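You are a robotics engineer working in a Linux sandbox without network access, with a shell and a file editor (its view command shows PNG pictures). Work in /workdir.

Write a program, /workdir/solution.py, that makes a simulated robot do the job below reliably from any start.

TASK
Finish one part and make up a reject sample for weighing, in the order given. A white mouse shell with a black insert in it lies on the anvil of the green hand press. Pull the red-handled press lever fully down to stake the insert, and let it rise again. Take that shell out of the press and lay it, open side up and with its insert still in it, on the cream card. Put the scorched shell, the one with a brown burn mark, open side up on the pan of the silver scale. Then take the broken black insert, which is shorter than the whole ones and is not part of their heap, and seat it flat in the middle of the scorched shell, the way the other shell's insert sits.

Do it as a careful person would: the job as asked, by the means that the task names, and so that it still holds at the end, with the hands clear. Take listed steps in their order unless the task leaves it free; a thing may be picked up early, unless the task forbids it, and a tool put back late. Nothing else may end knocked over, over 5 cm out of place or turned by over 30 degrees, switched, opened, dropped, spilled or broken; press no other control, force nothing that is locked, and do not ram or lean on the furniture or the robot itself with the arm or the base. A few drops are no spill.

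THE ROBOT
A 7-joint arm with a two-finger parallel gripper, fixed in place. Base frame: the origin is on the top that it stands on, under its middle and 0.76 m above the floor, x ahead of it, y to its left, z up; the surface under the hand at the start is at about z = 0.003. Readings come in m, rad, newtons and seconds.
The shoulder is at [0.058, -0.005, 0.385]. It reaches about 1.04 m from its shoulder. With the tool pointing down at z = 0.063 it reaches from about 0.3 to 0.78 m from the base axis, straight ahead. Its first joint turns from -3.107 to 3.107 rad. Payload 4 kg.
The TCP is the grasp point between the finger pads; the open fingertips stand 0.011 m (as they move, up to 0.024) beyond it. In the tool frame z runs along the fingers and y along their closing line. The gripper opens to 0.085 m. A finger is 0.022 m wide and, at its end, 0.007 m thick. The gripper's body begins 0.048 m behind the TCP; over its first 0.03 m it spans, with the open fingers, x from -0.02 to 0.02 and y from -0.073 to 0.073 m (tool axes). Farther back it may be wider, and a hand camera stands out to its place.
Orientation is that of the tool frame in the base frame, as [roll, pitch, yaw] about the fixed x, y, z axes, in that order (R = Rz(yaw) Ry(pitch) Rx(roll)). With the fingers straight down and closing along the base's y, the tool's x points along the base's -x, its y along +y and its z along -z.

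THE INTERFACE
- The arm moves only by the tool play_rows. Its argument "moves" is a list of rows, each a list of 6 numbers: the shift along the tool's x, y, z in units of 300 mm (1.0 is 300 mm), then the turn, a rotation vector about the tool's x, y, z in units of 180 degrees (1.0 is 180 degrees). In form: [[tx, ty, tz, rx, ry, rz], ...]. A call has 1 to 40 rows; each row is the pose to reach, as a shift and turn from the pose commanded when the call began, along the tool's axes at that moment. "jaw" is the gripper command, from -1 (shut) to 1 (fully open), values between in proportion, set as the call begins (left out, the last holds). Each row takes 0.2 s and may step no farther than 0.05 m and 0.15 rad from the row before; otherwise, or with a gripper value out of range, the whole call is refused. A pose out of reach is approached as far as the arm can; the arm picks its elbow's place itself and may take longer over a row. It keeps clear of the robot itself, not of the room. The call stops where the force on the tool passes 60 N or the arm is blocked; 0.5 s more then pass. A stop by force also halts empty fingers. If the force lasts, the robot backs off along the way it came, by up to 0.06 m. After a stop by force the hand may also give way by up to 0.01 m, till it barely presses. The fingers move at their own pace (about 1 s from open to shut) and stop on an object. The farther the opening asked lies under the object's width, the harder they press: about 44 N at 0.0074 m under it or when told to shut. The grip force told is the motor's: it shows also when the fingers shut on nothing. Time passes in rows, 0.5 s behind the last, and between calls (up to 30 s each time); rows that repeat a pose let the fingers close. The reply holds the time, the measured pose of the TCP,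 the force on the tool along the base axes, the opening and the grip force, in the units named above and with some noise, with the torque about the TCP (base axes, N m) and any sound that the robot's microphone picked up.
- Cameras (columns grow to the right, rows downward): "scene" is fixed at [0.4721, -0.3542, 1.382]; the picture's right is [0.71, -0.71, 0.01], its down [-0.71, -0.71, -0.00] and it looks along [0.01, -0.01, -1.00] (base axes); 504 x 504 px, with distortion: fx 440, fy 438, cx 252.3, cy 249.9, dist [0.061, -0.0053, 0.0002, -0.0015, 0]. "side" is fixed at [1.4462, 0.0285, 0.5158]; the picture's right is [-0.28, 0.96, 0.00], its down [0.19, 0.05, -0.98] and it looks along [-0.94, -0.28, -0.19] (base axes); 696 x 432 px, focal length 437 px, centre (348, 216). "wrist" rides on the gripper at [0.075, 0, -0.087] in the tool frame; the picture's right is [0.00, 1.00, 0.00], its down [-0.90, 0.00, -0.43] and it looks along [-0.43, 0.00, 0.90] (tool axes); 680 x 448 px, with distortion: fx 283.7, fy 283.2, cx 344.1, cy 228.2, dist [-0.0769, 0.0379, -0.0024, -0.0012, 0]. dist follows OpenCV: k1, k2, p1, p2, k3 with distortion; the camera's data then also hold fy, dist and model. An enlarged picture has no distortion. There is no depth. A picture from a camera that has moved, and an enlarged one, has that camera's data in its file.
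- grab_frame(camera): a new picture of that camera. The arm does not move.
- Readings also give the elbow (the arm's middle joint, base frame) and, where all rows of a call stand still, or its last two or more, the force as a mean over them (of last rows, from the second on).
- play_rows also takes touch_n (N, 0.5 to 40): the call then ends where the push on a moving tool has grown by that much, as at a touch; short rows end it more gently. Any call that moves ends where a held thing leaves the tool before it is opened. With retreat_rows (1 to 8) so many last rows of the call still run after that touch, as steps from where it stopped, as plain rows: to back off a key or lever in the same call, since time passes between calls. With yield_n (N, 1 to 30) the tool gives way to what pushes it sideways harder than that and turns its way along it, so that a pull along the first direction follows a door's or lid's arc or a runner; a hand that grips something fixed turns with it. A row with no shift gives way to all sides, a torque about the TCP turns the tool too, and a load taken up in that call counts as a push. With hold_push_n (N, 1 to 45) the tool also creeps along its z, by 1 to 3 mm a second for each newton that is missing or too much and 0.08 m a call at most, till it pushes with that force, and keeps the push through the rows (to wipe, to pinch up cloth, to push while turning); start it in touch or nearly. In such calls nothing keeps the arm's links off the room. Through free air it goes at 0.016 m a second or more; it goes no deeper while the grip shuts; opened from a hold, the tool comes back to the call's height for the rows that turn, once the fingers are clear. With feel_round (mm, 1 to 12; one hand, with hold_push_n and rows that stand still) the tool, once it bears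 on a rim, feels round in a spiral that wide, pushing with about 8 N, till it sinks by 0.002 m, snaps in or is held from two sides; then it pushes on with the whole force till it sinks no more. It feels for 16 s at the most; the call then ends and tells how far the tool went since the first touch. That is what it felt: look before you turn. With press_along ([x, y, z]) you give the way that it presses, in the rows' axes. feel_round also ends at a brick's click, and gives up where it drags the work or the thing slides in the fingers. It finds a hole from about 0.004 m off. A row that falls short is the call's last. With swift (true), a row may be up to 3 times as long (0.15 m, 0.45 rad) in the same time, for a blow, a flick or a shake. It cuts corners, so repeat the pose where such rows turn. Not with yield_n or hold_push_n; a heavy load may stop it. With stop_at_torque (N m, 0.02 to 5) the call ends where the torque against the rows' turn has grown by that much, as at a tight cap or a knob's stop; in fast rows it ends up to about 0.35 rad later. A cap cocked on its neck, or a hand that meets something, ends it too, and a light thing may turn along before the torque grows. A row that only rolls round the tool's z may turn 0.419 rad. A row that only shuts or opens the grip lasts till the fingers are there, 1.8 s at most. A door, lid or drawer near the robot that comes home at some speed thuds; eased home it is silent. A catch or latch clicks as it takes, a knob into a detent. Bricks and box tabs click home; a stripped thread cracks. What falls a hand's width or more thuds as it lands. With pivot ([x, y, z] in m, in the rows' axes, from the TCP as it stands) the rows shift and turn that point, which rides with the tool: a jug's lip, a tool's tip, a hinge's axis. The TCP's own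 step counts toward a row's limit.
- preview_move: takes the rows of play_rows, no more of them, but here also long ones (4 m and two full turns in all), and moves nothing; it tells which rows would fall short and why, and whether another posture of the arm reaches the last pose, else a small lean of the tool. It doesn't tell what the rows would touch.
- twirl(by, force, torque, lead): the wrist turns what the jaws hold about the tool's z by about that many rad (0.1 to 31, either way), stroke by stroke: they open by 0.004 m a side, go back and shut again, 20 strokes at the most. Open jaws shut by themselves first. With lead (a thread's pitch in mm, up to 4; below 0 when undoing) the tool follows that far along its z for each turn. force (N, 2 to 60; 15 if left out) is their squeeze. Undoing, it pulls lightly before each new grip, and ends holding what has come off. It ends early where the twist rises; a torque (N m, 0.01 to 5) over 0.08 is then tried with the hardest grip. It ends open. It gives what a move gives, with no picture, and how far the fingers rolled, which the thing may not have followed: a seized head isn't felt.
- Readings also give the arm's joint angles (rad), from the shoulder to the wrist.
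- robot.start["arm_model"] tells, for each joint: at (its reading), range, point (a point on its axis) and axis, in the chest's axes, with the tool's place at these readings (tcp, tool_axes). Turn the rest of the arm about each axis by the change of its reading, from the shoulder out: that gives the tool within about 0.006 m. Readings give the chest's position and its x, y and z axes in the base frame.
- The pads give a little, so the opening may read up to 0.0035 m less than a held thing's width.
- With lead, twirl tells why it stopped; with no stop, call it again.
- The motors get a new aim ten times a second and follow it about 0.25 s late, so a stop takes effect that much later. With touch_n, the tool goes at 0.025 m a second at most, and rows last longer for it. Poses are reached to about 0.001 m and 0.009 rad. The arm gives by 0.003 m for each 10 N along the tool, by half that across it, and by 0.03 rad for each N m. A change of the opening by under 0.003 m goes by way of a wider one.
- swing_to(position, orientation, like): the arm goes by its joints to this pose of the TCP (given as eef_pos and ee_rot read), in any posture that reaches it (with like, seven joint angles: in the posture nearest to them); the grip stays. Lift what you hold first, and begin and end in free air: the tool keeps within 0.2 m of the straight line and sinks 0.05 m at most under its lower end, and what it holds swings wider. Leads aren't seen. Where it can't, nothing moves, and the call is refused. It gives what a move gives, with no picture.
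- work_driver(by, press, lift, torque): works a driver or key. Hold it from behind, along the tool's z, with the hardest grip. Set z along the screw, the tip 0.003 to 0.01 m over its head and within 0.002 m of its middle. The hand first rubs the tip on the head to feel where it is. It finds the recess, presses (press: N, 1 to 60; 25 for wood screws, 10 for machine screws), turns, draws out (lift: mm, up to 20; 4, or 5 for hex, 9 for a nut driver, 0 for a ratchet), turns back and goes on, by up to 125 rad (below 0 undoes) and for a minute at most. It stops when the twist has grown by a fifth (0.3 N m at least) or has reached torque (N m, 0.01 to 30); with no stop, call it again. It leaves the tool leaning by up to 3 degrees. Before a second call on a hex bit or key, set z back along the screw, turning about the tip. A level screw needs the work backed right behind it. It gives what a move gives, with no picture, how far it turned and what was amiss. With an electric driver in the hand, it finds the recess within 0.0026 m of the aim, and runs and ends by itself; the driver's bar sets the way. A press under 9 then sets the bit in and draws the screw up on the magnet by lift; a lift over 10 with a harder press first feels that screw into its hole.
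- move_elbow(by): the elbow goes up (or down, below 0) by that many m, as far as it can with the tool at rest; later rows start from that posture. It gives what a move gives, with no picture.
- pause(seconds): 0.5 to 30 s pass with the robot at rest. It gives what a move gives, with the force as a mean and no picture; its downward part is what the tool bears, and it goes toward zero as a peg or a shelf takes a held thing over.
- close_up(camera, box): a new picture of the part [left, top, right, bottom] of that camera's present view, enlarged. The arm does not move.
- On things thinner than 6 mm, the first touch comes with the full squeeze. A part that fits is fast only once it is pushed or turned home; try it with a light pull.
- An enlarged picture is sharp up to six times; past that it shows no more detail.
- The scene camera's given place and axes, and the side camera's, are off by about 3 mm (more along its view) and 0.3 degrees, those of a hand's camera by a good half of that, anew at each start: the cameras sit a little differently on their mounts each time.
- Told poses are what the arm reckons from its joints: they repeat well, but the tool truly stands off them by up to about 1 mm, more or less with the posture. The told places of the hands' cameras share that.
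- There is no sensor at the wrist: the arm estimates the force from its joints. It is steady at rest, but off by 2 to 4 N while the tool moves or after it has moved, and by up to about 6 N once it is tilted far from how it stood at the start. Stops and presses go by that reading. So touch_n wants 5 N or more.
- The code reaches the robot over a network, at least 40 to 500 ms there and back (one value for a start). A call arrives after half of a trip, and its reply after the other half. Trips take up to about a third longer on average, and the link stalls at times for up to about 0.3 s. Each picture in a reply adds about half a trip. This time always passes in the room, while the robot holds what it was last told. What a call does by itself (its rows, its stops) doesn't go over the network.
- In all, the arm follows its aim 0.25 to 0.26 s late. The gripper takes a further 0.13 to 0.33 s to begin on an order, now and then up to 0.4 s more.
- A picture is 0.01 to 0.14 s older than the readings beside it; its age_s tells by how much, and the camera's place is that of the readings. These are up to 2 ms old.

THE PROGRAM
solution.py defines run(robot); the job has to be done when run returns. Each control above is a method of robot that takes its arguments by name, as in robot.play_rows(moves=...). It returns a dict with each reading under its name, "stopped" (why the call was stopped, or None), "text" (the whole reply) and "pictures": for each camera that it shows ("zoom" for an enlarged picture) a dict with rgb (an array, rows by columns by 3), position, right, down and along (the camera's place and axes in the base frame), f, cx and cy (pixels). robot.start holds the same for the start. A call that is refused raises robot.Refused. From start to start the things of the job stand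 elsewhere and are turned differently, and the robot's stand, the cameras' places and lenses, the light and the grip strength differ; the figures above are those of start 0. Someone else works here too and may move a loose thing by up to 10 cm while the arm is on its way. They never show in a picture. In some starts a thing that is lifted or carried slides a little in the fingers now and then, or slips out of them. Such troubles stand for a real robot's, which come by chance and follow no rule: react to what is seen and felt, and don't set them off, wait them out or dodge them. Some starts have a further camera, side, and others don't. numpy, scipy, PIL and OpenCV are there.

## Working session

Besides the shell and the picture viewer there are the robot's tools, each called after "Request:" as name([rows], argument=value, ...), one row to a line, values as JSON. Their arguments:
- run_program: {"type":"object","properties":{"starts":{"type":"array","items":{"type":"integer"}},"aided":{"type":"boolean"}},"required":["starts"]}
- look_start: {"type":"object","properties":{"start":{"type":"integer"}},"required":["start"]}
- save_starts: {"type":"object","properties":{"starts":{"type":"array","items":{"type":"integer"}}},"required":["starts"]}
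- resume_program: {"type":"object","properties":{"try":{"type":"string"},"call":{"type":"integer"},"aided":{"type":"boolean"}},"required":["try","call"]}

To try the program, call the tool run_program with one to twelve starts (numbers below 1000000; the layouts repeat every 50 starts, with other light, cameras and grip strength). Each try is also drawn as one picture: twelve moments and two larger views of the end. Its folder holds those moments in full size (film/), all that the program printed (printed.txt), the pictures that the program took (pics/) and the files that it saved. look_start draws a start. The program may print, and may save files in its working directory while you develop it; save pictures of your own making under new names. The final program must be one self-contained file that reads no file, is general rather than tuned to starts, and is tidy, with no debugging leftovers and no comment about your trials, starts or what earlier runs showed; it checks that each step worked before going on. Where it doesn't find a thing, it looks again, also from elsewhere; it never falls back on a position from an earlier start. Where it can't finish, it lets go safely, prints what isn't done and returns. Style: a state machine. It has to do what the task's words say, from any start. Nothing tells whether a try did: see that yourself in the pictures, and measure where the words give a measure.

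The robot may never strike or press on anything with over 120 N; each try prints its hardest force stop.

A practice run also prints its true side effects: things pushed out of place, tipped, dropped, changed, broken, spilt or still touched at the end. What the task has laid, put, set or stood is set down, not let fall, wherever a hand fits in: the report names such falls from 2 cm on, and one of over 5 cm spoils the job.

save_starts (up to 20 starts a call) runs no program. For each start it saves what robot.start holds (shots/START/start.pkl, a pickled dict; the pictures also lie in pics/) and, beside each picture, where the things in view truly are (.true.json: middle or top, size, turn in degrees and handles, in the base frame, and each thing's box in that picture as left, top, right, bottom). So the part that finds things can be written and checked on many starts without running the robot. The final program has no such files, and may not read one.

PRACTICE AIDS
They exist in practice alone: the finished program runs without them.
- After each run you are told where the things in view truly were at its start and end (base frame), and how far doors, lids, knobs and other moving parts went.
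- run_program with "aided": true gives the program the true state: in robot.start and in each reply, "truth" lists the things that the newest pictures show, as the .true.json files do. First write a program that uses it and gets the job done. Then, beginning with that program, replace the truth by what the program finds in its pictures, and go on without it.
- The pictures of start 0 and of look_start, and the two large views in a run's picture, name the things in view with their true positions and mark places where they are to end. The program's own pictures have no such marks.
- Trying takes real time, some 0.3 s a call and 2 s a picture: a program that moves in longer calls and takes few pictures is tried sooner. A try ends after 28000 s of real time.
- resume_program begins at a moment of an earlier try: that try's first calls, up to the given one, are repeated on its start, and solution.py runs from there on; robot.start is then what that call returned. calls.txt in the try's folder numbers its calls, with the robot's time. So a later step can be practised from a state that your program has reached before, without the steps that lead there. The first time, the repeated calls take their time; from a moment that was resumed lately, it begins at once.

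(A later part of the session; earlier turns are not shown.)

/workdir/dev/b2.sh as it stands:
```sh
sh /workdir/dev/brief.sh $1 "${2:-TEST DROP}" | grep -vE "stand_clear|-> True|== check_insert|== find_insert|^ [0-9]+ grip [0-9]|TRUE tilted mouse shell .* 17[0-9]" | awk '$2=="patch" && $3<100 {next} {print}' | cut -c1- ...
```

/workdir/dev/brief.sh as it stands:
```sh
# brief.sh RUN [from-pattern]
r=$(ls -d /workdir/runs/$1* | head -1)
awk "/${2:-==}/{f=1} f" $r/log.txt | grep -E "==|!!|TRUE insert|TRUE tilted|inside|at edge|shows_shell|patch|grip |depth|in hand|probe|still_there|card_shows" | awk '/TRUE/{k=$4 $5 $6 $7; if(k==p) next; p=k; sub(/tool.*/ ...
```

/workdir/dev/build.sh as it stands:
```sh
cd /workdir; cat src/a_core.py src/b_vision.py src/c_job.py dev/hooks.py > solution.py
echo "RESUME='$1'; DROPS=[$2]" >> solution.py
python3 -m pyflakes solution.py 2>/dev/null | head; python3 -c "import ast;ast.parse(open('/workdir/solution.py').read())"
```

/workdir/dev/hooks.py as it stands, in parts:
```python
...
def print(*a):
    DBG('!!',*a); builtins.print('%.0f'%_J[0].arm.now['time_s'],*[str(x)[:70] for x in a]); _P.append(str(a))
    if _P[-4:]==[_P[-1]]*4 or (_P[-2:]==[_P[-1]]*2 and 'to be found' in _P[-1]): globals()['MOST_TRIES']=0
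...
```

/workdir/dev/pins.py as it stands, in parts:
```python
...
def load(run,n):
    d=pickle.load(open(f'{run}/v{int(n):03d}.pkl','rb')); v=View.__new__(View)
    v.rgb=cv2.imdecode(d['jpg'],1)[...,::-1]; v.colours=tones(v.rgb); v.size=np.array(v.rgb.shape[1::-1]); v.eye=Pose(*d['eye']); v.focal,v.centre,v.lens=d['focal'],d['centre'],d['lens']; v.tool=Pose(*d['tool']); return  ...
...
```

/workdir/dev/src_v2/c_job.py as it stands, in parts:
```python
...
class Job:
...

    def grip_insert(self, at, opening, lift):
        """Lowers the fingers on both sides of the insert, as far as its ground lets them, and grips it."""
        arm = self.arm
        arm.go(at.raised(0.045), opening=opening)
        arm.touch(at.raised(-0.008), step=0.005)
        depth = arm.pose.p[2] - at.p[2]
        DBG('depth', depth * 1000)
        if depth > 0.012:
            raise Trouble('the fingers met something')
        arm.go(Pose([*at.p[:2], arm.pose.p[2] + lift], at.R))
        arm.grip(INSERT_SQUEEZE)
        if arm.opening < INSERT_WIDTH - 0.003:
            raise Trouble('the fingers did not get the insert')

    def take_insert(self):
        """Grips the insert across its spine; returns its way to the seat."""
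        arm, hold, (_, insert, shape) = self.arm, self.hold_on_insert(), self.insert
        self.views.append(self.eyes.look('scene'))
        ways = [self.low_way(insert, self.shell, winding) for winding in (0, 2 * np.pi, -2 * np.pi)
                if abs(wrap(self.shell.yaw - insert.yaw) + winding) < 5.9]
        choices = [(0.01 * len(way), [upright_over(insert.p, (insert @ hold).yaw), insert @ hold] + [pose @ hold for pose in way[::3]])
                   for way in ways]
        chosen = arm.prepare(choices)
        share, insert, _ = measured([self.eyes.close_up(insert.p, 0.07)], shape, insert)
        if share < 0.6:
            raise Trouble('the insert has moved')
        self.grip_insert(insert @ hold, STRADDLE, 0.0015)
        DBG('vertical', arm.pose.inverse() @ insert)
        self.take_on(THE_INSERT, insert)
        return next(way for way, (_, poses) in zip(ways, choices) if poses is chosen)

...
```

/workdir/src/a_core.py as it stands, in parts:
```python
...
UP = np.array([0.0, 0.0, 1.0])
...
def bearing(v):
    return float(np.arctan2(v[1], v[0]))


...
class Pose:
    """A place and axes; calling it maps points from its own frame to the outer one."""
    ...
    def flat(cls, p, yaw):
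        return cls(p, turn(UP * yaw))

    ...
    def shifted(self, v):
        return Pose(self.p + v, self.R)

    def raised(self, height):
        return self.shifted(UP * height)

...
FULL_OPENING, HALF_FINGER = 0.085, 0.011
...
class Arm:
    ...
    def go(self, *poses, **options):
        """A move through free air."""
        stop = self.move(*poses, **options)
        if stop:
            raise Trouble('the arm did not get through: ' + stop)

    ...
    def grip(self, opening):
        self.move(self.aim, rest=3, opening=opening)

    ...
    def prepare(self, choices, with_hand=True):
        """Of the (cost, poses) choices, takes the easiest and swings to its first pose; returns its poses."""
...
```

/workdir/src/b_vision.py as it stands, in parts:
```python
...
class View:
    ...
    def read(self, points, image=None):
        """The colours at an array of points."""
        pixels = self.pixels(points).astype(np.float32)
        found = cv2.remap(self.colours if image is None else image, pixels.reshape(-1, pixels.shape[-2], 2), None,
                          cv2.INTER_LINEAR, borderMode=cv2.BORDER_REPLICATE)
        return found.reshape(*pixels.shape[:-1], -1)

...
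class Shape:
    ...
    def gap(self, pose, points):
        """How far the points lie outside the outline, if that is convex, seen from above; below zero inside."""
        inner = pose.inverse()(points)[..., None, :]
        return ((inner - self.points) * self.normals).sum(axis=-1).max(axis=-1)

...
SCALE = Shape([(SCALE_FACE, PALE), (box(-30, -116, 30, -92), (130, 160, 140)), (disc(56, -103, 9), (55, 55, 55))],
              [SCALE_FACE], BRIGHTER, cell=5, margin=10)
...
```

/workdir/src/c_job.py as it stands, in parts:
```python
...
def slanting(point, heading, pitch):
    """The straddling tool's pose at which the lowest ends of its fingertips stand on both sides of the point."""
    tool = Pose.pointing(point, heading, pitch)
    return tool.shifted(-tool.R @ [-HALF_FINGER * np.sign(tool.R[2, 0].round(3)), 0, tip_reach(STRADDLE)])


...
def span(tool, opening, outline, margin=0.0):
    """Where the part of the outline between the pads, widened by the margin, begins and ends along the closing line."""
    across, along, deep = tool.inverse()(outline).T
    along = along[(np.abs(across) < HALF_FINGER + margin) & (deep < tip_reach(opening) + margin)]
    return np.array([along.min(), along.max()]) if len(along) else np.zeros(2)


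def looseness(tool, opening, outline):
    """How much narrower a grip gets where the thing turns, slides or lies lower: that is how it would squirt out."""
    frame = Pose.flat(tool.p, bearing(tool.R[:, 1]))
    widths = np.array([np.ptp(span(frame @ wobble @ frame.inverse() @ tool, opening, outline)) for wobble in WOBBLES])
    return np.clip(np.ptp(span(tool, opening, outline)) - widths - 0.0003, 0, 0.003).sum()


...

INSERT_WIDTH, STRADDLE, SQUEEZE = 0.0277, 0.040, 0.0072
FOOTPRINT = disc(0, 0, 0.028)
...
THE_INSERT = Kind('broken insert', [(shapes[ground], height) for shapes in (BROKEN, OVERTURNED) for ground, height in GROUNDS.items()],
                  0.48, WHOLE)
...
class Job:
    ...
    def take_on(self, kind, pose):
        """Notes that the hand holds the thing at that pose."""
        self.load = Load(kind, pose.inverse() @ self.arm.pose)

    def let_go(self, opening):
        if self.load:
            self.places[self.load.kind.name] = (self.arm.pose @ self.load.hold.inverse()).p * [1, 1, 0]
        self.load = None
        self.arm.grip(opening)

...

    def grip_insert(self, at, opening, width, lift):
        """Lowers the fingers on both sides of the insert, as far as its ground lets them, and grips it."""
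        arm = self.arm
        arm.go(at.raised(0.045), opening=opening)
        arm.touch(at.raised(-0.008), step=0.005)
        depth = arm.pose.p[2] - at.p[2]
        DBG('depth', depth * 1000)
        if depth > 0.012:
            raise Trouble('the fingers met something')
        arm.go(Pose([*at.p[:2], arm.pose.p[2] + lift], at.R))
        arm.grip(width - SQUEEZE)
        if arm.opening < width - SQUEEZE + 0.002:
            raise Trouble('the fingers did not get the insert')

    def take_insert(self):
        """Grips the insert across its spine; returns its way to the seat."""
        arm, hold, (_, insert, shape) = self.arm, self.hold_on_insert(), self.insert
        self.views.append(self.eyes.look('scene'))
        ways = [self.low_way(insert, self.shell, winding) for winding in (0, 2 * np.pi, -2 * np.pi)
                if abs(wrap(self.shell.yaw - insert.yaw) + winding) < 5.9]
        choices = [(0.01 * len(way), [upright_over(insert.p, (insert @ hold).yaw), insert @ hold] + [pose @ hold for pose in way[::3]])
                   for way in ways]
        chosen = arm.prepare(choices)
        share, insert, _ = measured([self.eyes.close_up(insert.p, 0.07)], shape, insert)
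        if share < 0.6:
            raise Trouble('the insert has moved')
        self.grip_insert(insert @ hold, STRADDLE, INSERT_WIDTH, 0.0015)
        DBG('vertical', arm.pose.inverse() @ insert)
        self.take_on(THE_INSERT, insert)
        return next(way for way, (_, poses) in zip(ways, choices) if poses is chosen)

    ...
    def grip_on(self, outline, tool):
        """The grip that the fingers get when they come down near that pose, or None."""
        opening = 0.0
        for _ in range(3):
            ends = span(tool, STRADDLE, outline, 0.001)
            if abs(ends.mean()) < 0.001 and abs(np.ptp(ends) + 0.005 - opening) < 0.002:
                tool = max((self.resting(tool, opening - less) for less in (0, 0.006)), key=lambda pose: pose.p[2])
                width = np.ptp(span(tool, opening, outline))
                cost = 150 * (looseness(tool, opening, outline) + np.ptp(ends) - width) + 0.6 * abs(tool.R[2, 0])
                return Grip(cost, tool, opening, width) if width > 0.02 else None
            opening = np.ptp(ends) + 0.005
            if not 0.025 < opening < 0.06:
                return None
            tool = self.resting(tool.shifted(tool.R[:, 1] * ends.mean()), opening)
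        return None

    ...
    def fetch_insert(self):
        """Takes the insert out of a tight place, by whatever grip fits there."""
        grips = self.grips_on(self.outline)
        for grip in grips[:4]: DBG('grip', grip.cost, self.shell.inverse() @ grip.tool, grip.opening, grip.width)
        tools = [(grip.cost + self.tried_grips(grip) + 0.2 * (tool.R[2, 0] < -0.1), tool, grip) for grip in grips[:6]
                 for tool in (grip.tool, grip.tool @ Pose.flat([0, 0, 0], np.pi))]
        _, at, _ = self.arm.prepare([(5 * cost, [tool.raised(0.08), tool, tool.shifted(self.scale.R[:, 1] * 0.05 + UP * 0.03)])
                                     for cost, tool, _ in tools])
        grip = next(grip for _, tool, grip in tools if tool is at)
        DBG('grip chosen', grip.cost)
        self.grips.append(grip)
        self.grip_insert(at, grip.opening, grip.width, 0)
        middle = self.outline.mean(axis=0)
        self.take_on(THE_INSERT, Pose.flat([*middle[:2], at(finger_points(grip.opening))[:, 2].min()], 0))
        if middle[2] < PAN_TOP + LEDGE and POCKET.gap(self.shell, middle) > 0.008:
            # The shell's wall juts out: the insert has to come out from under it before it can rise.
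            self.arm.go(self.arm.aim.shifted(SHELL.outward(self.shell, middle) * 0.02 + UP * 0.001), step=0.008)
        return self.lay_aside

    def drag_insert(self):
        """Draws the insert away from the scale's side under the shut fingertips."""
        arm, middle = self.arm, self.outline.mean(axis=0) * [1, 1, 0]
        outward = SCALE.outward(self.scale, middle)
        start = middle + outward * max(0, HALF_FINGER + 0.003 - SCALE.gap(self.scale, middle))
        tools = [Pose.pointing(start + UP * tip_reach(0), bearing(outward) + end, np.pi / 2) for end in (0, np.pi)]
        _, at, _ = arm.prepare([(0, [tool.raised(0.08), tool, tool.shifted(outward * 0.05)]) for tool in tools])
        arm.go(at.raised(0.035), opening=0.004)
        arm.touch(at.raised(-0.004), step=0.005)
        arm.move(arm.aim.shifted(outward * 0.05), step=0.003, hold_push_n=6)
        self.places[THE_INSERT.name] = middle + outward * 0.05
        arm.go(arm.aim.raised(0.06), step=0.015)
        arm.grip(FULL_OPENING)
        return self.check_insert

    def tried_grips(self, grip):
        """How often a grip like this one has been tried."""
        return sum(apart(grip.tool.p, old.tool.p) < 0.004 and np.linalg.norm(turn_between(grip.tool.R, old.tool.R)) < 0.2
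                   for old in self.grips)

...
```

```bash
cd /workdir && sh dev/b2.sh 032 | head -120
```

```text
 231 !! seat_insert: TEST DROP i 108 []
 240 TRUE insert <606.5 -257.4 2.0 y-44.0 t0.0> 0 
 262 == drag_insert
 289 TRUE insert <607.5 -257.5 2.0 y-45.0 t0.0> 0 
 316 == drag_insert
 344 TRUE insert <659.2 -288.7 2.0 y-48.0 t0.0> 0 
 372 == seat_insert
 386 depth 3.958
 390 !! seat_insert: the fingers did not get the insert
 417 == seat_insert
 432 depth 0.4583
 441 !! seat_insert: TEST DROP i 96 []
 448 TRUE insert <604.1 -232.5 2.0 y14.0 t0.0> 180 
 470 == drag_insert
 497 TRUE insert <605.2 -232.9 2.0 y10.0 t0.0> 180 
 525 == fetch_insert
 540 grip chosen 3.674e-17
 544 depth 0.07588
 549 == lay_aside
 569 TRUE insert <705.3 -273.2 2.0 y7.0 t0.0> 180 
 588 == turn_over
 608 depth -0.1142
 633 TRUE insert <707.2 -282.3 2.0 y-88.0 t0.0> 0 
 652 == seat_insert
 666 depth 0.3583
 680 !! seat_insert: TEST DROP i 102 [52, 0, 80]
 690 TRUE insert <599.1 -226.8 2.0 y-49.0 t0.0> 180 
 712 == drag_insert
 741 TRUE insert <598.4 -228.5 2.0 y-46.0 t0.0> 180 
 771 == drag_insert
 801 TRUE insert <598.2 -227.7 2.0 y-48.0 t0.0> 180 
 830 == drag_insert
 889 == drag_insert
 919 TRUE insert <597.2 -228.7 2.0 y-48.0 t0.0> 180 
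 948 == drag_insert
 977 TRUE insert <596.2 -228.7 2.0 y-48.0 t0.0> 180 
1006 == drag_insert
1023 !! drag_insert: it slipped out of the fingers
1035 TRUE insert <597.2 -228.7 2.0 y-48.0 t0.0> 180 
1057 == drag_insert
1086 TRUE insert <596.2 -229.7 2.0 y-48.0 t0.0> 180 
1115 == drag_insert
1145 TRUE insert <595.2 -229.7 2.0 y-48.0 t0.0> 180 
1176 == drag_insert
1237 == drag_insert
1267 TRUE insert <594.2 -230.7 2.0 y-48.0 t0.0> 180 
1297 == drag_insert
1326 TRUE insert <594.2 -229.7 2.0 y-48.0 t0.0> 180 
1356 == drag_insert
1417 == drag_insert
1444 !! Not done: seating the broken insert, the last check
```

```bash
cd /workdir && awk '/== drag_insert/{f=7} f>0{print; f--}' runs/032_start8/log.txt | cut -c1-200 | head -44; grep -n "hold_push" runs/032_start8/calls.txt | head -3 | cut -c1-400
```

```text
 262 == drag_insert
 271      swing <604.1 -255.9 104.2 y45.1 t0.0> [-0.5, 1.02, -0.12, 1.23, 0.12, 0.91, 1.15]
 273      move 1 <604.1 -255.9 59.2 y45.1 t0.0> at <604.1 -255.7 59.5 y45.4 t0.2> op 0.0027 0.1 F [-0.9 2.4 0.9]  
 275      move 1 <604.1 -255.9 20.2 y45.1 t0.0> at <604.9 -256.3 28.6 y45.4 t0.3> op 0.0027 0.8 F [-1.8 2.1 2.5] stopped in row 8: the force on the tool changed by 
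 279      move 1 <640.2 -220.9 28.6 y45.4 t0.3> at <639.1 -223.4 24.6 y45.2 t0.4> op 0.0027 0 F [-2.6 -0.7 6.1]  
 281      move 1 <639.1 -223.4 84.6 y45.2 t0.4> at <639.3 -220.5 81.8 y45.3 t0.3> op 0.0027 0 F [-0.7 1 -0.3]  
 283      move 1 <639.2 -222.5 83.8 y45.2 t0.4> at <639.4 -220.4 81.6 y45.3 t0.3> op 0.0852 0.1 F [-1.1 1.3 0.3]  
 316 == drag_insert
 324      swing <605.2 -253.4 104.2 y-134.9 t0.0> [-0.43, 1.0, 0.01, 1.25, -0.02, 0.89, -1.91]
 326      move 1 <605.2 -253.4 59.2 y-134.9 t0.0> at <604.1 -253.1 59.4 y-135.0 t0.1> op 0.0041 0 F [-0.9 1.9 -0.5]  
 328      move 1 <605.2 -253.4 20.2 y-134.9 t0.0> at <605.9 -253.7 24.8 y-135.0 t0.1> op 0.0036 0.1 F [-0.8 2.3 -0.3] stopped in row 8: the force on the tool changed by 
 333      move 1 <641.2 -218.3 24.8 y-135.0 t0.1> at <639.9 -219.6 24.8 y-135.1 t0.1> op 0.0036 0.1 F [-3.6 -0.8 6.7]  
 334      move 1 <639.9 -219.6 84.8 y-135.1 t0.1> at <640.4 -218.1 81.4 y-135.0 t0.1> op 0.0041 0 F [-0.1 0.8 0.6]  
 337      move 1 <640.0 -219.1 83.8 y-135.1 t0.0> at <640.4 -218.0 81.4 y-135.0 t0.1> op 0.0852 0 F [0.1 1.1 1.5]  
 470 == drag_insert
 479      swing <599.9 -236.0 104.2 y45.1 t0.0> [-0.47, 0.99, -0.11, 1.29, 0.12, 0.87, 1.12]
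 481      move 1 <599.9 -236.0 59.2 y45.1 t0.0> at <599.1 -235.7 58.6 y45.1 t0.4> op 0.0041 0.1 F [-0.3 1.3 0.6]  
 483      move 1 <599.9 -236.0 20.2 y45.1 t0.0> at <599.7 -235.9 28.8 y45.1 t0.4> op 0.0041 0 F [1.3 1.8 1.1] stopped in row 8: the force on the tool changed by 
 487      move 1 <635.0 -200.5 28.8 y45.1 t0.4> at <634.7 -202.0 24.7 y45.3 t0.1> op 0.0041 0 F [-3.5 -0.7 5.8]  
 489      move 1 <634.7 -202.0 84.7 y45.3 t0.1> at <635.2 -200.5 83.1 y45.4 t0.1> op 0.0041 0 F [0.1 2.3 -0.3]  
 491      move 1 <634.9 -201.6 84.2 y45.3 t0.0> at <635.0 -200.4 82.5 y45.4 t0.1> op 0.0852 0.1 F [0.3 2.2 -0.7]  
 712 == drag_insert
 722      swing <595.9 -224.0 104.2 y-134.9 t0.0> [-0.39, 0.97, 0.02, 1.33, -0.01, 0.84, -1.95]
 723      move 1 <595.9 -224.0 59.2 y-134.9 t0.0> at <595.9 -223.5 59.2 y-135.2 t0.2> op 0.0032 0 F [0.5 1.1 -1]  
 726      move 1 <595.9 -224.0 20.2 y-134.9 t0.0> at <595.9 -224.1 28.7 y-135.2 t0.2> op 0.0032 0.1 F [0.1 0.3 0.8] stopped in row 8: the force on the tool changed by 
 730      move 1 <631.2 -188.7 28.7 y-135.2 t0.2> at <631.0 -189.8 24.5 y-134.9 t0.1> op 0.0032 0.1 F [-3.1 -1 5.9]  
 732      move 1 <631.0 -189.8 84.5 y-134.9 t0.1> at <630.6 -188.3 82.0 y-134.7 t0.4> op 0.0032 0 F [-0.3 2.4 -0.2]  
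 734      move 1 <630.9 -189.3 83.7 y-134.9 t0.2> at <630.6 -188.3 81.6 y-134.7 t0.4> op 0.0852 0.1 F [-0.3 2 0.1]  
 771 == drag_insert
 781      swing <595.5 -225.6 104.2 y-134.9 t0.0> [-0.39, 0.97, 0.02, 1.33, -0.02, 0.84, -1.94]
 783      move 1 <595.5 -225.6 59.2 y-134.9 t0.0> at <595.1 -225.5 58.9 y-134.7 t0.2> op 0.0041 0.1 F [0.2 1 0.1]  
 785      move 1 <595.5 -225.6 20.2 y-134.9 t0.0> at <596.2 -226.0 28.7 y-134.6 t0.1> op 0.0041 0.4 F [0.1 1.4 0.4] stopped in row 8: the force on the tool changed by 
 789      move 1 <631.5 -190.6 28.7 y-134.6 t0.1> at <630.1 -191.8 24.8 y-134.8 t0.3> op 0.0041 0.1 F [-3.3 -1.1 6.7]  
 791      move 1 <630.1 -191.8 84.8 y-134.8 t0.3> at <630.5 -190.1 81.9 y-134.6 t0.1> op 0.0041 0.1 F [2.1 2.6 -0.4]  
 794      move 1 <630.2 -191.3 83.9 y-134.7 t0.2> at <630.7 -190.3 81.9 y-134.7 t0.1> op 0.0852 0.1 F [1.8 2.8 -0.4]  
 830 == drag_insert
 840      swing <595.0 -224.9 104.2 y-134.9 t0.0> [-0.39, 0.97, 0.01, 1.33, -0.02, 0.84, -1.95]
 842      move 1 <595.0 -224.9 59.2 y-134.9 t0.0> at <594.7 -224.6 59.1 y-134.6 t0.1> op 0.0036 0 F [-0.6 1.2 0.4]  
 844      move 1 <595.0 -224.9 20.2 y-134.9 t0.0> at <595.6 -225.0 28.7 y-134.6 t0.1> op 0.0036 0 F [0.5 1.7 0.7] stopped in row 8: the force on the tool changed by 
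 848      move 1 <630.9 -189.6 28.7 y-134.6 t0.1> at <629.8 -191.8 24.8 y-134.8 t0.2> op 0.0036 0 F [-2.8 -0.2 5]  
 850      move 1 <629.8 -191.8 84.8 y-134.8 t0.2> at <629.8 -189.5 81.7 y-134.7 t0.1> op 0.0036 0.1 F [-0.6 0.6 -0.9]  
 853      move 1 <629.8 -191.1 83.9 y-134.8 t0.2> at <630.4 -190.1 81.4 y-134.7 t0.1> op 0.0848 0.1 F [-0.2 1.3 -0.2]  
 889 == drag_insert
 899      swing <595.4 -224.5 104.2 y-134.9 t0.0> [-0.39, 0.97, 0.01, 1.33, -0.01, 0.84, -1.95]
```

```bash
cd /workdir && python3 - <<'E'
p='src/c_job.py'; s=open(p).read()
a=s.index("    def drag_insert(self):"); b=s.index("    def tried_grips(")
s=s[:a]+'''    def drag_insert(self):
        """Grips the insert close along the scale's side, and draws it away over the table."""
        arm, middle = self.arm, self.outline.mean(axis=0) * [1, 1, 0]
        outward, gaps = SCALE.outward(self.scale, middle), SCALE.gap(self.scale, self.outline)
        middle += outward * (max(0.002, gaps.min()) + HALF_FINGER - SCALE.gap(self.scale, middle))
        tool = slanting(middle, bearing(outward), np.pi / 2)
        ends = span(tool, STRADDLE, self.outline, 0.003)
        tool, opening = tool.shifted(tool.R[:, 1] * ends.mean()), np.ptp(ends) + 0.012
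        _, at, _ = arm.prepare([(0, [at.raised(0.08), at, at.shifted(outward * 0.06)])
                                for at in (tool, tool @ Pose.flat([0, 0, 0], np.pi))])
        self.grip_insert(at, opening, np.ptp(span(at, opening, self.outline)), 0.0015)
        self.take_on(THE_INSERT, Pose.flat(middle, 0))
        arm.go(arm.aim.shifted(outward * 0.06 + UP * 0.001), step=0.01)
        self.let_go(arm.opening + 0.008)
        arm.go(arm.aim.raised(0.06), step=0.015)
        arm.grip(FULL_OPENING)
        return self.check_insert

'''+s[b:]
s=s.replace("cost = 150 * (looseness(tool, opening, outline) + np.ptp(ends) - width) + 0.6 * abs(tool.R[2, 0])",
"cost = (150 * (looseness(tool, opening, outline) + np.ptp(ends) - width) + 0.6 * abs(tool.R[2, 0])\n                        + 30 * (np.ptp(outline @ tool.R[:, 1]) - width))")
open(p,'w').write(s)
E
sh dev/build.sh 021_start8 "('i',108),('i',96),('i',102,52,0,80),('i',106,52,0,-50),('i',104),('i',100)"
```

```text
(no output)
```

Request:
resume_program(try="021_start8", call=78, aided=true)

```text
start 8: the program ran to its end; ended at 894 s after 426 calls; force stops 0; side effects: none; picture: runs/033_start8/film.png
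truly, at the start (base frame, m): press lever middle [0.642, -0.661, 0.364], turned to -0.0 degrees (shut 0.0, open 110.0); mouse shell middle [0.572, -0.63, 0.129], turned -49.0 degrees; batch card middle [0.389, -0.488, 0.003], turned -45.0 degrees; scorched mouse shell middle [0.665, -0.212, 0.014], turned -45.0 degrees; bench scale pan top [0.529, -0.334, 0.021], turned -45.0 degrees; broken button insert middle [0.561, -0.13, 0.002], turned 86.0 degrees; mouse shell seat top [0.665, -0.212, 0.002], turned -45.0 degrees
truly, at the end (base frame, m): press lever middle [0.642, -0.661, 0.364], turned to -0.0 degrees (shut 0.0, open 110.0); mouse shell middle [0.39, -0.488, 0.018], turned -45.0 degrees; batch card middle [0.389, -0.488, 0.003], turned -45.0 degrees; scorched mouse shell middle [0.528, -0.336, 0.035], turned -44.0 degrees; bench scale pan top [0.528, -0.334, 0.021], turned -45.0 degrees; broken button insert middle [0.589, -0.252, 0.016], turned 44.0 degrees; mouse shell seat top [0.528, -0.336, 0.023], turned -44.0 degrees; bench scale middle [0.516, -0.347, 0.012], turned -45.0 degrees; button insert middle [0.471, -0.205, 0.011], turned 46.0 degrees; button insert middle [0.476, -0.194, 0.008], turned -137.0 degrees; button insert middle [0.447, -0.216, 0.016], turned -156.0 degrees; button insert middle [0.453, -0.177, 0.02], turned -2.0 degrees; button insert middle [0.447, -0.177, 0.015], turned -79.0 degrees; button insert middle [0.433, -0.23, 0.01], turned 80.0 degrees; button insert middle [0.451, -0.19, 0.005], turned 43.0 degrees; button insert middle [0.425, -0.209, 0.011], turned -35.0 degrees
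truly, parts that move: press lever turns from 0 (shut) to 110 (open) degrees: -0 at the start, -0 to -0 on the way, -0 at the end; bench scale tare button slides from 0 (shut) to 2 (open) mm: -0 at the start, -0 to -0 on the way, -0 at the end
235 seat_insert: TEST DROP i 108 []
335 seat_insert: the fingers did not get the insert
396 seat_insert: TEST DROP i 96 []
578 seat_insert: TEST DROP i 102 [52, 0, 80]
628 drag_insert: it slipped out of the fingers
676 drag_insert: the fingers met something
727 drag_insert: the fingers did not get the insert
779 drag_insert: the fingers did not get the insert
832 drag_insert: the fingers did not get the insert
885 drag_insert: the fingers did not get the insert
894 Not done: seating the broken insert, the last check
```

```bash
cd /workdir && sh dev/b2.sh 033 | head -120
```

```text
 235 !! seat_insert: TEST DROP i 108 []
 243 TRUE insert <605.6 -259.3 2.0 y-43.0 t0.0> 0 
 265 == drag_insert
 279 depth -1.642
 295 TRUE insert <647.6 -217.3 2.0 y-43.0 t0.0> 0 
 317 == seat_insert
 332 depth 0.4583
 335 !! seat_insert: the fingers did not get the insert
 343 TRUE insert <661.7 -277.1 2.0 y-54.0 t0.0> 0 
 372 == seat_insert
 388 depth 0.5583
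 396 !! seat_insert: TEST DROP i 96 []
 404 TRUE insert <610.5 -250.4 2.0 y-44.0 t0.0> 180 
 426 == drag_insert
 440 depth -1.842
 457 TRUE insert <651.8 -209.0 2.0 y-40.0 t0.0> 180 
 478 == turn_over
 501 depth 0.7858
 528 TRUE insert <652.3 -217.1 2.0 y-106.0 t0.0> 0 
 548 == seat_insert
 565 depth 0.6583
 578 !! seat_insert: TEST DROP i 102 [52, 0, 80]
 588 TRUE insert <604.2 -261.5 17.0 y34.0 t0.0> 52 
 612 patch 483.7
 612 == drag_insert
 625 depth -0.5417
 628 !! drag_insert: it slipped out of the fingers
 638 TRUE insert <602.2 -257.4 16.0 y35.0 t0.0> 48 
 664 patch 547.5
 664 == drag_insert
 676 depth 20.26
 676 !! drag_insert: the fingers met something
 687 TRUE insert <602.2 -256.4 16.0 y35.0 t0.0> 46 
 712 patch 569.2
 712 == drag_insert
 724 depth -0.4417
 727 !! drag_insert: the fingers did not get the insert
 738 TRUE insert <599.1 -253.3 16.0 y36.0 t0.0> 45 
 764 patch 576
 764 == drag_insert
 776 depth -0.2417
 779 !! drag_insert: the fingers did not get the insert
 790 TRUE insert <595.7 -250.8 16.0 y42.0 t0.0> 44 
 816 patch 578.8
 816 == drag_insert
 829 depth -0.1417
 832 !! drag_insert: the fingers did not get the insert
 843 TRUE insert <594.6 -248.7 16.0 y43.0 t0.0> 43 
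 869 patch 590.5
 869 == drag_insert
 882 depth -0.2417
 885 !! drag_insert: the fingers did not get the insert
 894 !! Not done: seating the broken insert, the last check
```

```bash
cd /workdir && awk '$1>=588 && $1<=790' runs/033_start8/log.txt | grep -E "view|move|patch|TRUE insert" | cut -c1-170 | awk '!/TRUE/ || !s[$4 $5 $6]++' | head -70; cat dev/show.py
```

```text
 588         TRUE insert <604.2 -261.5 17.0 y34.0 t0.0> 52 tool <17.8 -104.9 76.9 y-77.8 t0.1>
 588      spot view67 BURN_MARK [[0.7673 <532.0 -337.8 21.0 y-44.0 t0.0>]]
 590      move 1 <475.9 -283.6 94.0 y-44.0 t0.0> at <475.7 -284.1 94.3 y-44.4 t0.2> op 0.0852 0 F [-0.6 1.5 -0.1]  
 592    fit [view69] BROKENp <541.5 -374.2 23.0 y83.5 t0.0> 0.00156 -> [<538.3 -375.1 23.0 y76.7 t0.0> 0.2113]
 592    fit [view69] BROKENp <574.9 -339.6 23.0 y38.5 t0.0> 0.00156 -> [<576.3 -341.8 23.0 y31.4 t0.0> 0.1796]
 592    fit [view69] OVERTURNEDp <569.5 -345.2 23.0 y1.0 t0.0> 0.00156 -> [<572.2 -348.9 23.0 y-1.0 t0.0> 0.1162]
 592    fit [view69] OVERTURNEDp <523.3 -333.1 23.0 y166.0 t0.0> 0.00156 -> [<522.4 -333.6 23.0 y167.4 t0.0> 0.08099]
 592 patch 5.25
 594    find_pins view70 <529.8 -335.7 21.0 y-44.0 t0.0> -> <529.9 -335.6 21.0 y-44.0 t0.0>
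 605      spot view72 WHOLEp [[0.3571 <526.0 -317.1 21.0 y30.0 t0.0>]]
 605      spot view72 WHOLEp [[0.35 <492.5 -313.9 21.0 y-172.5 t0.0>]]
 605      spot view72 WHOLEp [[0.3511 <526.1 -313.3 21.0 y165.0 t0.0>]]
 605      spot view72 WHOLEp [[0.345 <501.7 -312.1 21.0 y180.0 t0.0>]]
 605    sightings view72 broken insert [0.6027, -0.2624, 0.0] 0.13 -> [(0.52 <526.0 -307.9 21.0 y-75.0 t0.0> OVERTURNEDp) (0.52 <493.5 -309.2 21.0 y-82.5 t0.0> OVERTURNED
 605    fit [view72] OVERTURNEDp <526.0 -307.9 21.0 y-75.0 t0.0> 0.00156 -> [<529.7 -308.3 21.0 y-82.4 t0.0> 0.25]
 605    fit [view72] OVERTURNEDp <493.5 -309.2 21.0 y-82.5 t0.0> 0.00156 -> [<491.5 -311.9 21.0 y-94.9 t0.0> 0.25]
 605    fit [view72] OVERTURNEDg <594.9 -166.2 0.0 y-157.5 t0.0> 0.00156 -> [<593.4 -167.3 0.0 y-168.2 t0.0> 0.1901]
 605    fit [view72] BROKENp <532.5 -317.0 21.0 y-52.5 t0.0> 0.00156 -> [<532.7 -316.3 21.0 y-50.4 t0.0> 0.25]
 605    fit [view72] BROKENp <480.5 -314.4 21.0 y105.0 t0.0> 0.00156 -> [<480.5 -315.2 21.0 y86.0 t0.0> 0.1831]
 612 patch 483.7
 622      move 1 <601.9 -261.1 67.6 y45.1 t0.0> at <601.8 -260.9 67.9 y45.0 t0.1> op 0.0461 0 F [-0.5 1.8 0.1]  
 625      move 1 <601.9 -261.1 14.6 y45.1 t0.0> at <602.4 -261.3 22.1 y45.0 t0.1> op 0.0461 0.1 F [-1.8 1.7 0.2] stopped in row 11: the force on the tool changed b 
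 626      move 1 <601.9 -261.1 23.6 y45.1 t0.0> at <601.7 -260.6 23.1 y45.0 t0.1> op 0.0461 0 F [-1.3 1.1 -0.5]  
 628      move 1 <601.8 -261.0 23.5 y45.1 t0.0> at <602.3 -261.1 24.1 y45.0 t0.2> op 0.0275 1.2 F [0.6 0 0.8] stopped in row 4: the held thing left the tool; th 
 630      move 1 <602.3 -261.1 24.1 y45.0 t0.2> at <601.3 -259.9 23.7 y45.0 t0.1> op 0.0352 0.1 F [-0.8 1.3 1.2]  
 631      move 1 <601.9 -260.6 84.0 y45.0 t0.2> at <601.1 -260.2 83.3 y45.0 t0.1> op 0.0355 0 F [1 3.3 -1.1]  
 632      move 1 <601.6 -260.4 113.8 y45.0 t0.2> at <601.7 -260.5 112.6 y45.0 t0.1> op 0.0852 0.2 F [-0.1 0.5 -0.4]  
 638         TRUE insert <602.2 -257.4 16.0 y35.0 t0.0> 48 tool <12.9 -105.9 78.2 y-78.7 t0.2>
 638      spot view75 BURN_MARK [[0.7688 <530.0 -339.8 21.0 y-44.0 t0.0>]]
 642      move 1 <476.0 -283.5 94.0 y-44.0 t0.0> at <475.3 -283.0 94.4 y-44.2 t0.3> op 0.0852 0.1 F [0.5 1.8 -0.8]  
 643    fit [view77] BROKENp <575.0 -339.4 23.0 y38.5 t0.0> 0.00156 -> [<575.3 -341.1 23.0 y34.2 t0.0> 0.1937]
 643    fit [view77] BROKENp <541.6 -374.0 23.0 y83.5 t0.0> 0.00156 -> [<538.2 -375.2 23.0 y76.8 t0.0> 0.2077]
 643    fit [view77] OVERTURNEDp <568.7 -346.0 23.0 y1.0 t0.0> 0.00156 -> [<571.8 -345.2 23.0 y5.2 t0.0> 0.1338]
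 643    fit [view77] OVERTURNEDp <543.4 -372.1 23.0 y-81.5 t0.0> 0.00156 -> [<541.3 -374.8 23.0 y-87.9 t0.0> 0.1408]
 643 patch 4.75
 646    find_pins view78 <529.9 -335.6 21.0 y-44.0 t0.0> -> <529.7 -336.0 21.0 y-44.0 t0.0>
 656      spot view80 WHOLEp [[0.3537 <526.8 -318.1 21.0 y30.0 t0.0>]]
 656      spot view80 WHOLEp [[0.3541 <492.5 -313.9 21.0 y-172.5 t0.0>]]
 656      spot view80 WHOLEp [[0.3434 <501.7 -312.1 21.0 y180.0 t0.0>]]
 656      spot view80 WHOLEp [[0.3489 <526.1 -313.6 21.0 y165.0 t0.0>]]
 656    sightings view80 broken insert [0.6027, -0.2624, 0.0] 0.13 -> [(0.52 <493.5 -309.2 21.0 y-82.5 t0.0> OVERTURNEDp) (0.52 <527.3 -307.9 21.0 y-75.0 t0.0> OVERTURNED
 656    fit [view80] OVERTURNEDp <493.5 -309.2 21.0 y-82.5 t0.0> 0.00156 -> [<492.2 -311.9 21.0 y-94.4 t0.0> 0.2535]
 656    fit [view80] OVERTURNEDp <527.3 -307.9 21.0 y-75.0 t0.0> 0.00156 -> [<530.2 -308.4 21.0 y-82.0 t0.0> 0.2465]
 656    fit [view80] OVERTURNEDg <596.2 -166.2 0.0 y-150.0 t0.0> 0.00156 -> [<596.5 -166.2 0.0 y-149.4 t0.0> 0.2077]
 656    fit [view80] BROKENp <532.5 -317.0 21.0 y-52.5 t0.0> 0.00156 -> [<533.0 -316.6 21.0 y-50.5 t0.0> 0.2782]
 656    fit [view80] BROKENp <480.5 -314.4 21.0 y105.0 t0.0> 0.00156 -> [<480.9 -314.4 21.0 y94.2 t0.0> 0.1831]
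 664 patch 547.5
 673      move 1 <598.3 -257.6 67.6 y45.1 t0.0> at <597.7 -257.1 68.0 y45.4 t0.1> op 0.0473 0.1 F [-1.5 1.7 0.9]  
 676      move 1 <598.3 -257.6 14.6 y45.1 t0.0> at <598.4 -258.2 42.9 y45.4 t0.1> op 0.0473 0.1 F [-1.4 0.9 2.2] stopped in row 8: the force on the tool changed by 
 678      move 1 <598.4 -258.2 42.9 y45.4 t0.1> at <597.8 -257.6 42.9 y45.4 t0.1> op 0.0553 0 F [-1.2 0 1.3]  
 679      move 1 <598.2 -258.1 102.9 y45.4 t0.1> at <598.1 -257.7 103.3 y45.4 t0.1> op 0.0553 0.1 F [-0.9 1.4 -0.4]  
 680      move 1 <598.1 -258.1 133.0 y45.4 t0.1> at <598.4 -257.7 132.8 y44.9 t0.1> op 0.0852 0.1 F [-2.1 1.9 -0.8]  
 687         TRUE insert <602.2 -256.4 16.0 y35.0 t0.0> 46 tool <11.5 -107.3 77.9 y-79.1 t0.1>
 687      spot view83 BURN_MARK [[0.7711 <531.9 -338.0 21.0 y-44.0 t0.0>]]
 690      move 1 <475.8 -283.8 94.0 y-44.0 t0.0> at <475.6 -284.1 94.7 y-43.7 t0.4> op 0.0852 0.1 F [-0.6 1.6 0.4]  
 691    fit [view85] BROKENp <541.4 -374.4 23.0 y83.5 t0.0> 0.00156 -> [<538.3 -375.3 23.0 y76.4 t0.0> 0.2289]
 691    fit [view85] BROKENp <574.8 -339.8 23.0 y38.5 t0.0> 0.00156 -> [<576.1 -341.9 23.0 y31.3 t0.0> 0.2007]
 691    fit [view85] OVERTURNEDp <569.4 -345.4 23.0 y1.0 t0.0> 0.00156 -> [<572.0 -348.6 23.0 y-2.3 t0.0> 0.1303]
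 691    fit [view85] OVERTURNEDp <535.1 -380.9 23.0 y53.5 t0.0> 0.00156 -> [<531.6 -380.4 23.0 y47.6 t0.0> 0.2148]
 691 patch 10.25
 694    find_pins view86 <529.7 -336.0 21.0 y-44.0 t0.0> -> <529.8 -335.9 21.0 y-44.0 t0.0>
 704      spot view88 WHOLEp [[0.3529 <489.6 -313.3 21.0 y-172.5 t0.0>]]
 704      spot view88 WHOLEp [[0.3475 <503.0 -312.1 21.0 y180.0 t0.0>]]
 704      spot view88 WHOLEp [[0.3453 <525.9 -317.5 21.0 y30.0 t0.0>]]
 704    sightings view88 broken insert [0.6027, -0.2624, 0.0] 0.13 -> [(0.52 <494.8 -309.2 21.0 y-82.5 t0.0> OVERTURNEDp) (0.52 <528.6 -307.9 21.0 y-82.5 t0.0> OVERTURNED
 704    fit [view88] OVERTURNEDp <494.8 -309.2 21.0 y-82.5 t0.0> 0.00156 -> [<499.2 -315.2 21.0 y-59.7 t0.0> 0.2465]
 704    fit [view88] OVERTURNEDp <528.6 -307.9 21.0 y-82.5 t0.0> 0.00156 -> [<530.2 -307.9 21.0 y-82.9 t0.0> 0.2394]
 704    fit [view88] BROKENp <480.5 -314.4 21.0 y105.0 t0.0> 0.00156 -> [<481.0 -313.4 21.0 y97.7 t0.0> 0.1901]
 704    fit [view88] OVERTURNEDg <594.9 -164.9 0.0 y-157.5 t0.0> 0.00156 -> [<595.8 -166.2 0.0 y-158.2 t0.0> 0.1901]
 712 patch 569.2
import sys,pickle,cv2,numpy as np
exec(open('/workdir/dev/vis.py').read())
run=glob.glob('/workdir/runs/'+sys.argv[1]+'*')[0]
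ims=[]
for n in sys.argv[2].split(','):
    d=pickle.load(open(f'{run}/v{int(n):03d}.pkl','rb')); im=cv2.imdecode(d['jpg'],1); cv2.putText(im,n,(4,24),0,0.9,(0,255,255),2); ims.append(im)
sheet_of(ims,cols=int(sys.argv[3]) if len(sys.argv)>3 else min(4,len(ims)),w=int(sys.argv[4]) if len(sys.argv)>4 else 400)
```

```bash
cd /workdir && python3 dev/show.py 033 74,82,90,106 4 360
```

```text
(no output)
```

View /tmp/a.png

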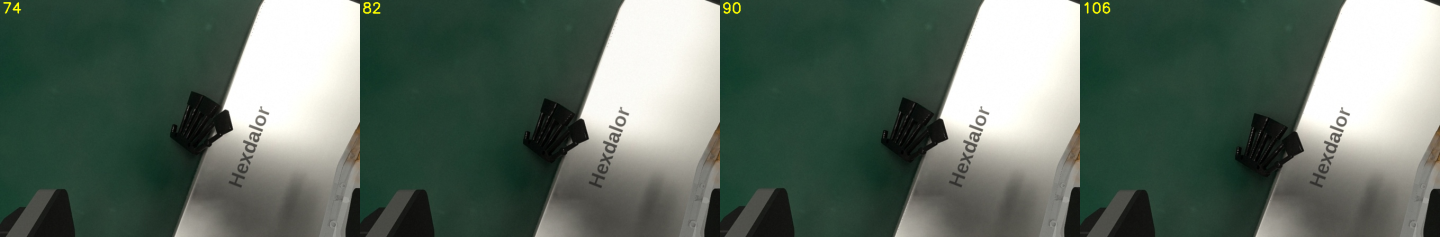

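```bash
cd /workdir && python3 - <<'E'
import glob,re,json,numpy as np
for r in sorted(glob.glob('runs/02[16]_*')):
    n=r.split('start')[1]; L=open(r+'/log.txt').read()
    f=glob.glob(f'shots/{n}/pics/*scene*.true.json')
    if not f: continue
    T=json.load(open(f[0])); T=T if isinstance(T,list) else T['things']
    t=next((t for t in T if t['name']=='bench scale pan'),None)
    if not t: continue
    a=np.radians(t['yaw']); out=[]
    for m in re.findall(r'fit.*SCALE.*\[(<.*>)',L)[:2]:
        x=[float(k) for k in re.findall(r'-?\d+\.?\d*',m)]; d=np.array(x[:2])-np.array(t['top'][:2])*1000
        out.append('(%.1f %.1f %.1f)'%(d[0]*np.cos(a)+d[1]*np.sin(a),-d[0]*np.sin(a)+d[1]*np.cos(a),x[3]-t['yaw']))
    print(n,t.get('size'),out)
E
grep -n "SCALE" runs/033_start8/log.txt | head -4 | cut -c1-200
```

```text
10 [0.146, 0.14] ['(-0.0 -1.3 0.0)']
11 [0.146, 0.14] []
12 [0.146, 0.14] ['(-0.2 0.2 0.2)']
3 [0.146, 0.14] ['(-1.0 -0.7 -0.2)']
4 [0.146, 0.14] ['(0.4 1.1 0.1)']
5 [0.146, 0.14] ['(-0.1 0.3 0.4)']
6 [0.146, 0.14] ['(1.8 -0.8 -0.2)']
7 [0.146, 0.14] ['(1.3 -0.9 0.2)']
8 [0.146, 0.14] ['(-0.8 -2.5 0.2)']
9 [0.146, 0.14] ['(0.6 0.9 -0.2)']
11 [0.146, 0.14] ['(0.5 0.4 0.2)']
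13 [0.146, 0.14] ['(-0.1 -1.1 0.0)', '(-0.0 -0.8 0.1)']
14 [0.146, 0.14] ['(1.3 -0.8 0.1)', '(1.3 -0.1 0.1)']
15 [0.146, 0.14] ['(0.5 -0.6 0.1)', '(0.7 -0.6 -0.1)']
16 [0.146, 0.14] ['(0.1 -0.6 0.1)', '(0.4 -0.1 0.0)']
17 [0.146, 0.14] ['(0.1 -1.5 0.0)', '(0.4 -1.3 0.0)']
18 [0.146, 0.14] ['(-0.3 -2.0 -0.2)', '(-0.3 -0.7 -0.1)']
19 [0.146, 0.14] ['(0.1 0.6 0.2)', '(0.1 0.6 0.2)']
20 [0.146, 0.14] ['(0.1 0.5 0.1)', '(-0.0 0.4 0.1)']
21 [0.146, 0.14] ['(1.8 -1.0 -0.1)', '(1.4 -1.0 -0.2)']
22 [0.146, 0.14] ['(1.8 -1.0 -0.2)', '(2.5 -1.5 -0.1)']
23 [0.146, 0.14] ['(1.0 -0.7 -0.2)', '(0.6 -1.2 -0.3)']
5: 161    sightings view0 scale [0.5267, -0.3352, 0.021] 0.13 -> [(0.83 <531.7 -335.2 21.0 y-45.0 t0.0> SCALE)]
8: 163    sightings view1 scale [0.5317, -0.3352, 0.021] 0.012 -> [(0.82 <531.7 -335.2 21.0 y-45.0 t0.0> SCALE)]
9: 163    fit [view1] SCALE <531.7 -335.2 21.0 y-45.0 t0.0> 0.006 -> [<528.5 -336.2 21.0 y-44.9 t0.0> 1]
```

```bash
cd /workdir && python3 - <<'E'
p='src/c_job.py'; s=open(p).read()
s=s.replace("INSERT_WIDTH, STRADDLE, SQUEEZE = 0.0277, 0.040, 0.0072","INSERT_WIDTH, STRADDLE, SQUEEZED = 0.0277, 0.040, 0.0205")
s=s.replace("def grip_insert(self, at, opening, width, lift):","def grip_insert(self, at, opening, lift):")
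s=s.replace('''        arm.grip(width - SQUEEZE)
        if arm.opening < width - SQUEEZE + 0.002:''','''        arm.grip(SQUEEZED)
        if arm.opening < SQUEEZED + 0.002:''')
s=s.replace("STRADDLE, INSERT_WIDTH, 0.00","STRADDLE, 0.00")
s=s.replace("self.grip_insert(at, grip.opening, grip.width, 0)","self.grip_insert(at, grip.opening, 0)")
s=s.replace("self.grip_insert(at, opening, np.ptp(span(at, opening, self.outline)), 0.0015)","self.grip_insert(at, opening, 0.0015)")
s=s.replace("max(0.002, gaps.min()) + HALF_FINGER","max(0.0045, gaps.min()) + HALF_FINGER")
s=s.replace("if width > 0.02 else None","if width > 0.0245 else None")
open(p,'w').write(s)
E
grep -n "grip_insert\|SQUEEZE" src/c_job.py; ls runs/026_start11 | grep -v pkl; cat runs/026_start11/printed.txt; awk '$1>=75 && $1<=135' runs/026_start11/log.txt | cut -c1-180 | head -40
```

```text
103:INSERT_WIDTH, STRADDLE, SQUEEZED = 0.0277, 0.040, 0.0205
524:    def grip_insert(self, at, opening, lift):
534:        arm.grip(SQUEEZED)
535:        if arm.opening < SQUEEZED + 0.002:
550:        self.grip_insert(insert @ hold, STRADDLE, 0.0015)
633:        self.grip_insert(at, grip.opening, 0)
651:        self.grip_insert(at, opening, 0.0015)
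692:        self.grip_insert(at, STRADDLE, 0.0008)
calls.txt
film
film.png
log.txt
pics
printed.txt
solution.py
96 lay_part: it slipped out of the fingers
118 check_part: out of reach
136 check_part: out of reach
154 check_part: out of reach
172 check_part: out of reach
182 Not done: laying the part on the card, putting the scorched shell on t
  79      swing <584.2 510.5 227.2 y50.3 t65.5> [0.86, 0.91, 0.22, 1.85, 0.3, -0.79, -0.31]
  80         TRUE insert <154.3 552.7 2.0 y6.0 t0.0> 0 tool <-305.1 -357.0 -128.7 y66.9 t65.5>
  80         TRUE seat <222.0 682.0 2.0 y-81.0 t0.0>
  80      spot view10 WHOLEp [[0.7784 <666.4 608.3 117.0 y41.7 t0.0>]]
  80    fit [view10] WHOLEp <666.4 608.3 117.0 y41.7 t0.0> 0.0015 -> [<665.8 608.4 117.0 y39.8 t0.0> 0.9141]
  80 == lay_part
  86      swing <591.3 500.8 259.1 y-6.0 t31.6> [0.79, 0.79, 0.14, 1.32, -0.4, 0.52, -0.45]
  88      move 1 <620.3 538.0 182.4 y-6.0 t31.6> at <619.9 537.6 181.9 y-6.0 t31.3> op 0.0175 0 F [0.2 -0.2 1.5]  
  89         TRUE insert <154.3 552.7 2.0 y6.0 t0.0> 0 tool <-497.2 44.5 13.6 y-3.4 t31.3>
  89         TRUE seat <222.0 682.0 2.0 y-81.0 t0.0>
  89      spot view11 WHOLEp [[0.7838 <665.7 606.6 117.0 y39.8 t0.0>]]
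  89    still_there finished part <665.8 608.4 117.0 y39.8 t0.0> -> True
  92      move 1 <633.2 554.5 148.4 y-6.0 t31.6> at <632.3 554.6 148.5 y-6.0 t31.5> op 0.0175 0.1 F [-1.7 -0.4 2]  
  94      move 1 <632.9 554.6 148.4 y-6.0 t31.6> at <632.2 554.6 148.7 y-6.0 t31.8> op 0.0027 27.1 F [-1.2 0.8 2.4]  
  96      move 4 <494.6 362.7 49.4 y10.5 t31.6> at <525.2 457.2 147.8 y-4.9 t31.6> op 0 25.5 F [-0.7 -0.9 0.6] stopped in row 11: the held thing left the tool; t 
  96 !! lay_part: it slipped out of the fingers
  96 == stand_clear
  98      move 1 <525.2 457.2 147.8 y-4.9 t31.6> at <525.0 460.0 149.1 y-4.9 t31.8> op 0.008 0 F [-1.7 -1.1 2]  
 100      move 1 <506.1 433.0 199.3 y-4.9 t31.7> at <505.6 434.5 200.1 y-4.9 t31.8> op 0.008 0.1 F [-0.3 0.2 -0.3]  
 101      move 1 <496.4 420.9 225.0 y-4.9 t31.7> at <495.9 422.3 225.8 y-5.0 t32.0> op 0.0783 0.1 F [0.5 -0.7 1.7]  
 101 == check_part
 108      swing <487.4 404.4 133.2 y39.7 t25.5> [0.43, 0.87, -0.54, 1.81, 1.43, 0.41, -1.33]
 109         TRUE insert <154.3 552.7 2.0 y6.0 t0.0> 0 tool <-203.7 -326.8 48.9 y36.1 t25.2>
 109         TRUE seat <222.0 682.0 2.0 y-81.0 t0.0>
 109    card_shows view12 -> True
 112      swing <535.8 491.0 87.1 y42.5 t25.5> [0.61, 1.04, -0.36, 1.45, 0.99, 0.36, -0.87]
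 113         TRUE insert <154.3 552.7 2.0 y6.0 t0.0> 0 tool <-253.4 -303.3 -26.1 y39.3 t25.5>
 113         TRUE seat <222.0 682.0 2.0 y-81.0 t0.0>
 115         TRUE insert <154.3 552.7 2.0 y6.0 t0.0> 0 tool <-253.3 -303.3 -26.2 y39.3 t25.5>
 115         TRUE seat <222.0 682.0 2.0 y-81.0 t0.0>
 115    sightings view14 finished part [0.5581, 0.5114, 0.0] 0.13 -> []
 116         TRUE insert <154.3 552.7 2.0 y6.0 t0.0> 0 tool <-253.3 -303.3 -26.2 y39.3 t25.5>
 116         TRUE seat <222.0 682.0 2.0 y-81.0 t0.0>
 118         TRUE insert <154.3 552.7 2.0 y6.0 t0.0> 0 tool <-253.3 -303.3 -26.2 y39.3 t25.5>
 118         TRUE seat <222.0 682.0 2.0 y-81.0 t0.0>
 118    sightings view16 finished part [0.5581, 0.5114, 0.0] 0.15 -> [(0.67 <610.1 580.3 6.0 y37.5 t0.0> WHOLEp)]
 118 !! check_part: out of reach
 118 == stand_clear
 121      move 1 <536.2 490.7 86.7 y42.4 t25.5> at <536.1 490.6 87.0 y42.4 t25.5> op 0.0847 0 F [-0.5 0.1 2.9]  
 122      move 1 <517.1 473.2 140.9 y42.4 t25.5> at <516.8 473.7 140.9 y42.3 t25.6> op 0.0847 0 F [0.2 0.3 1]  
```

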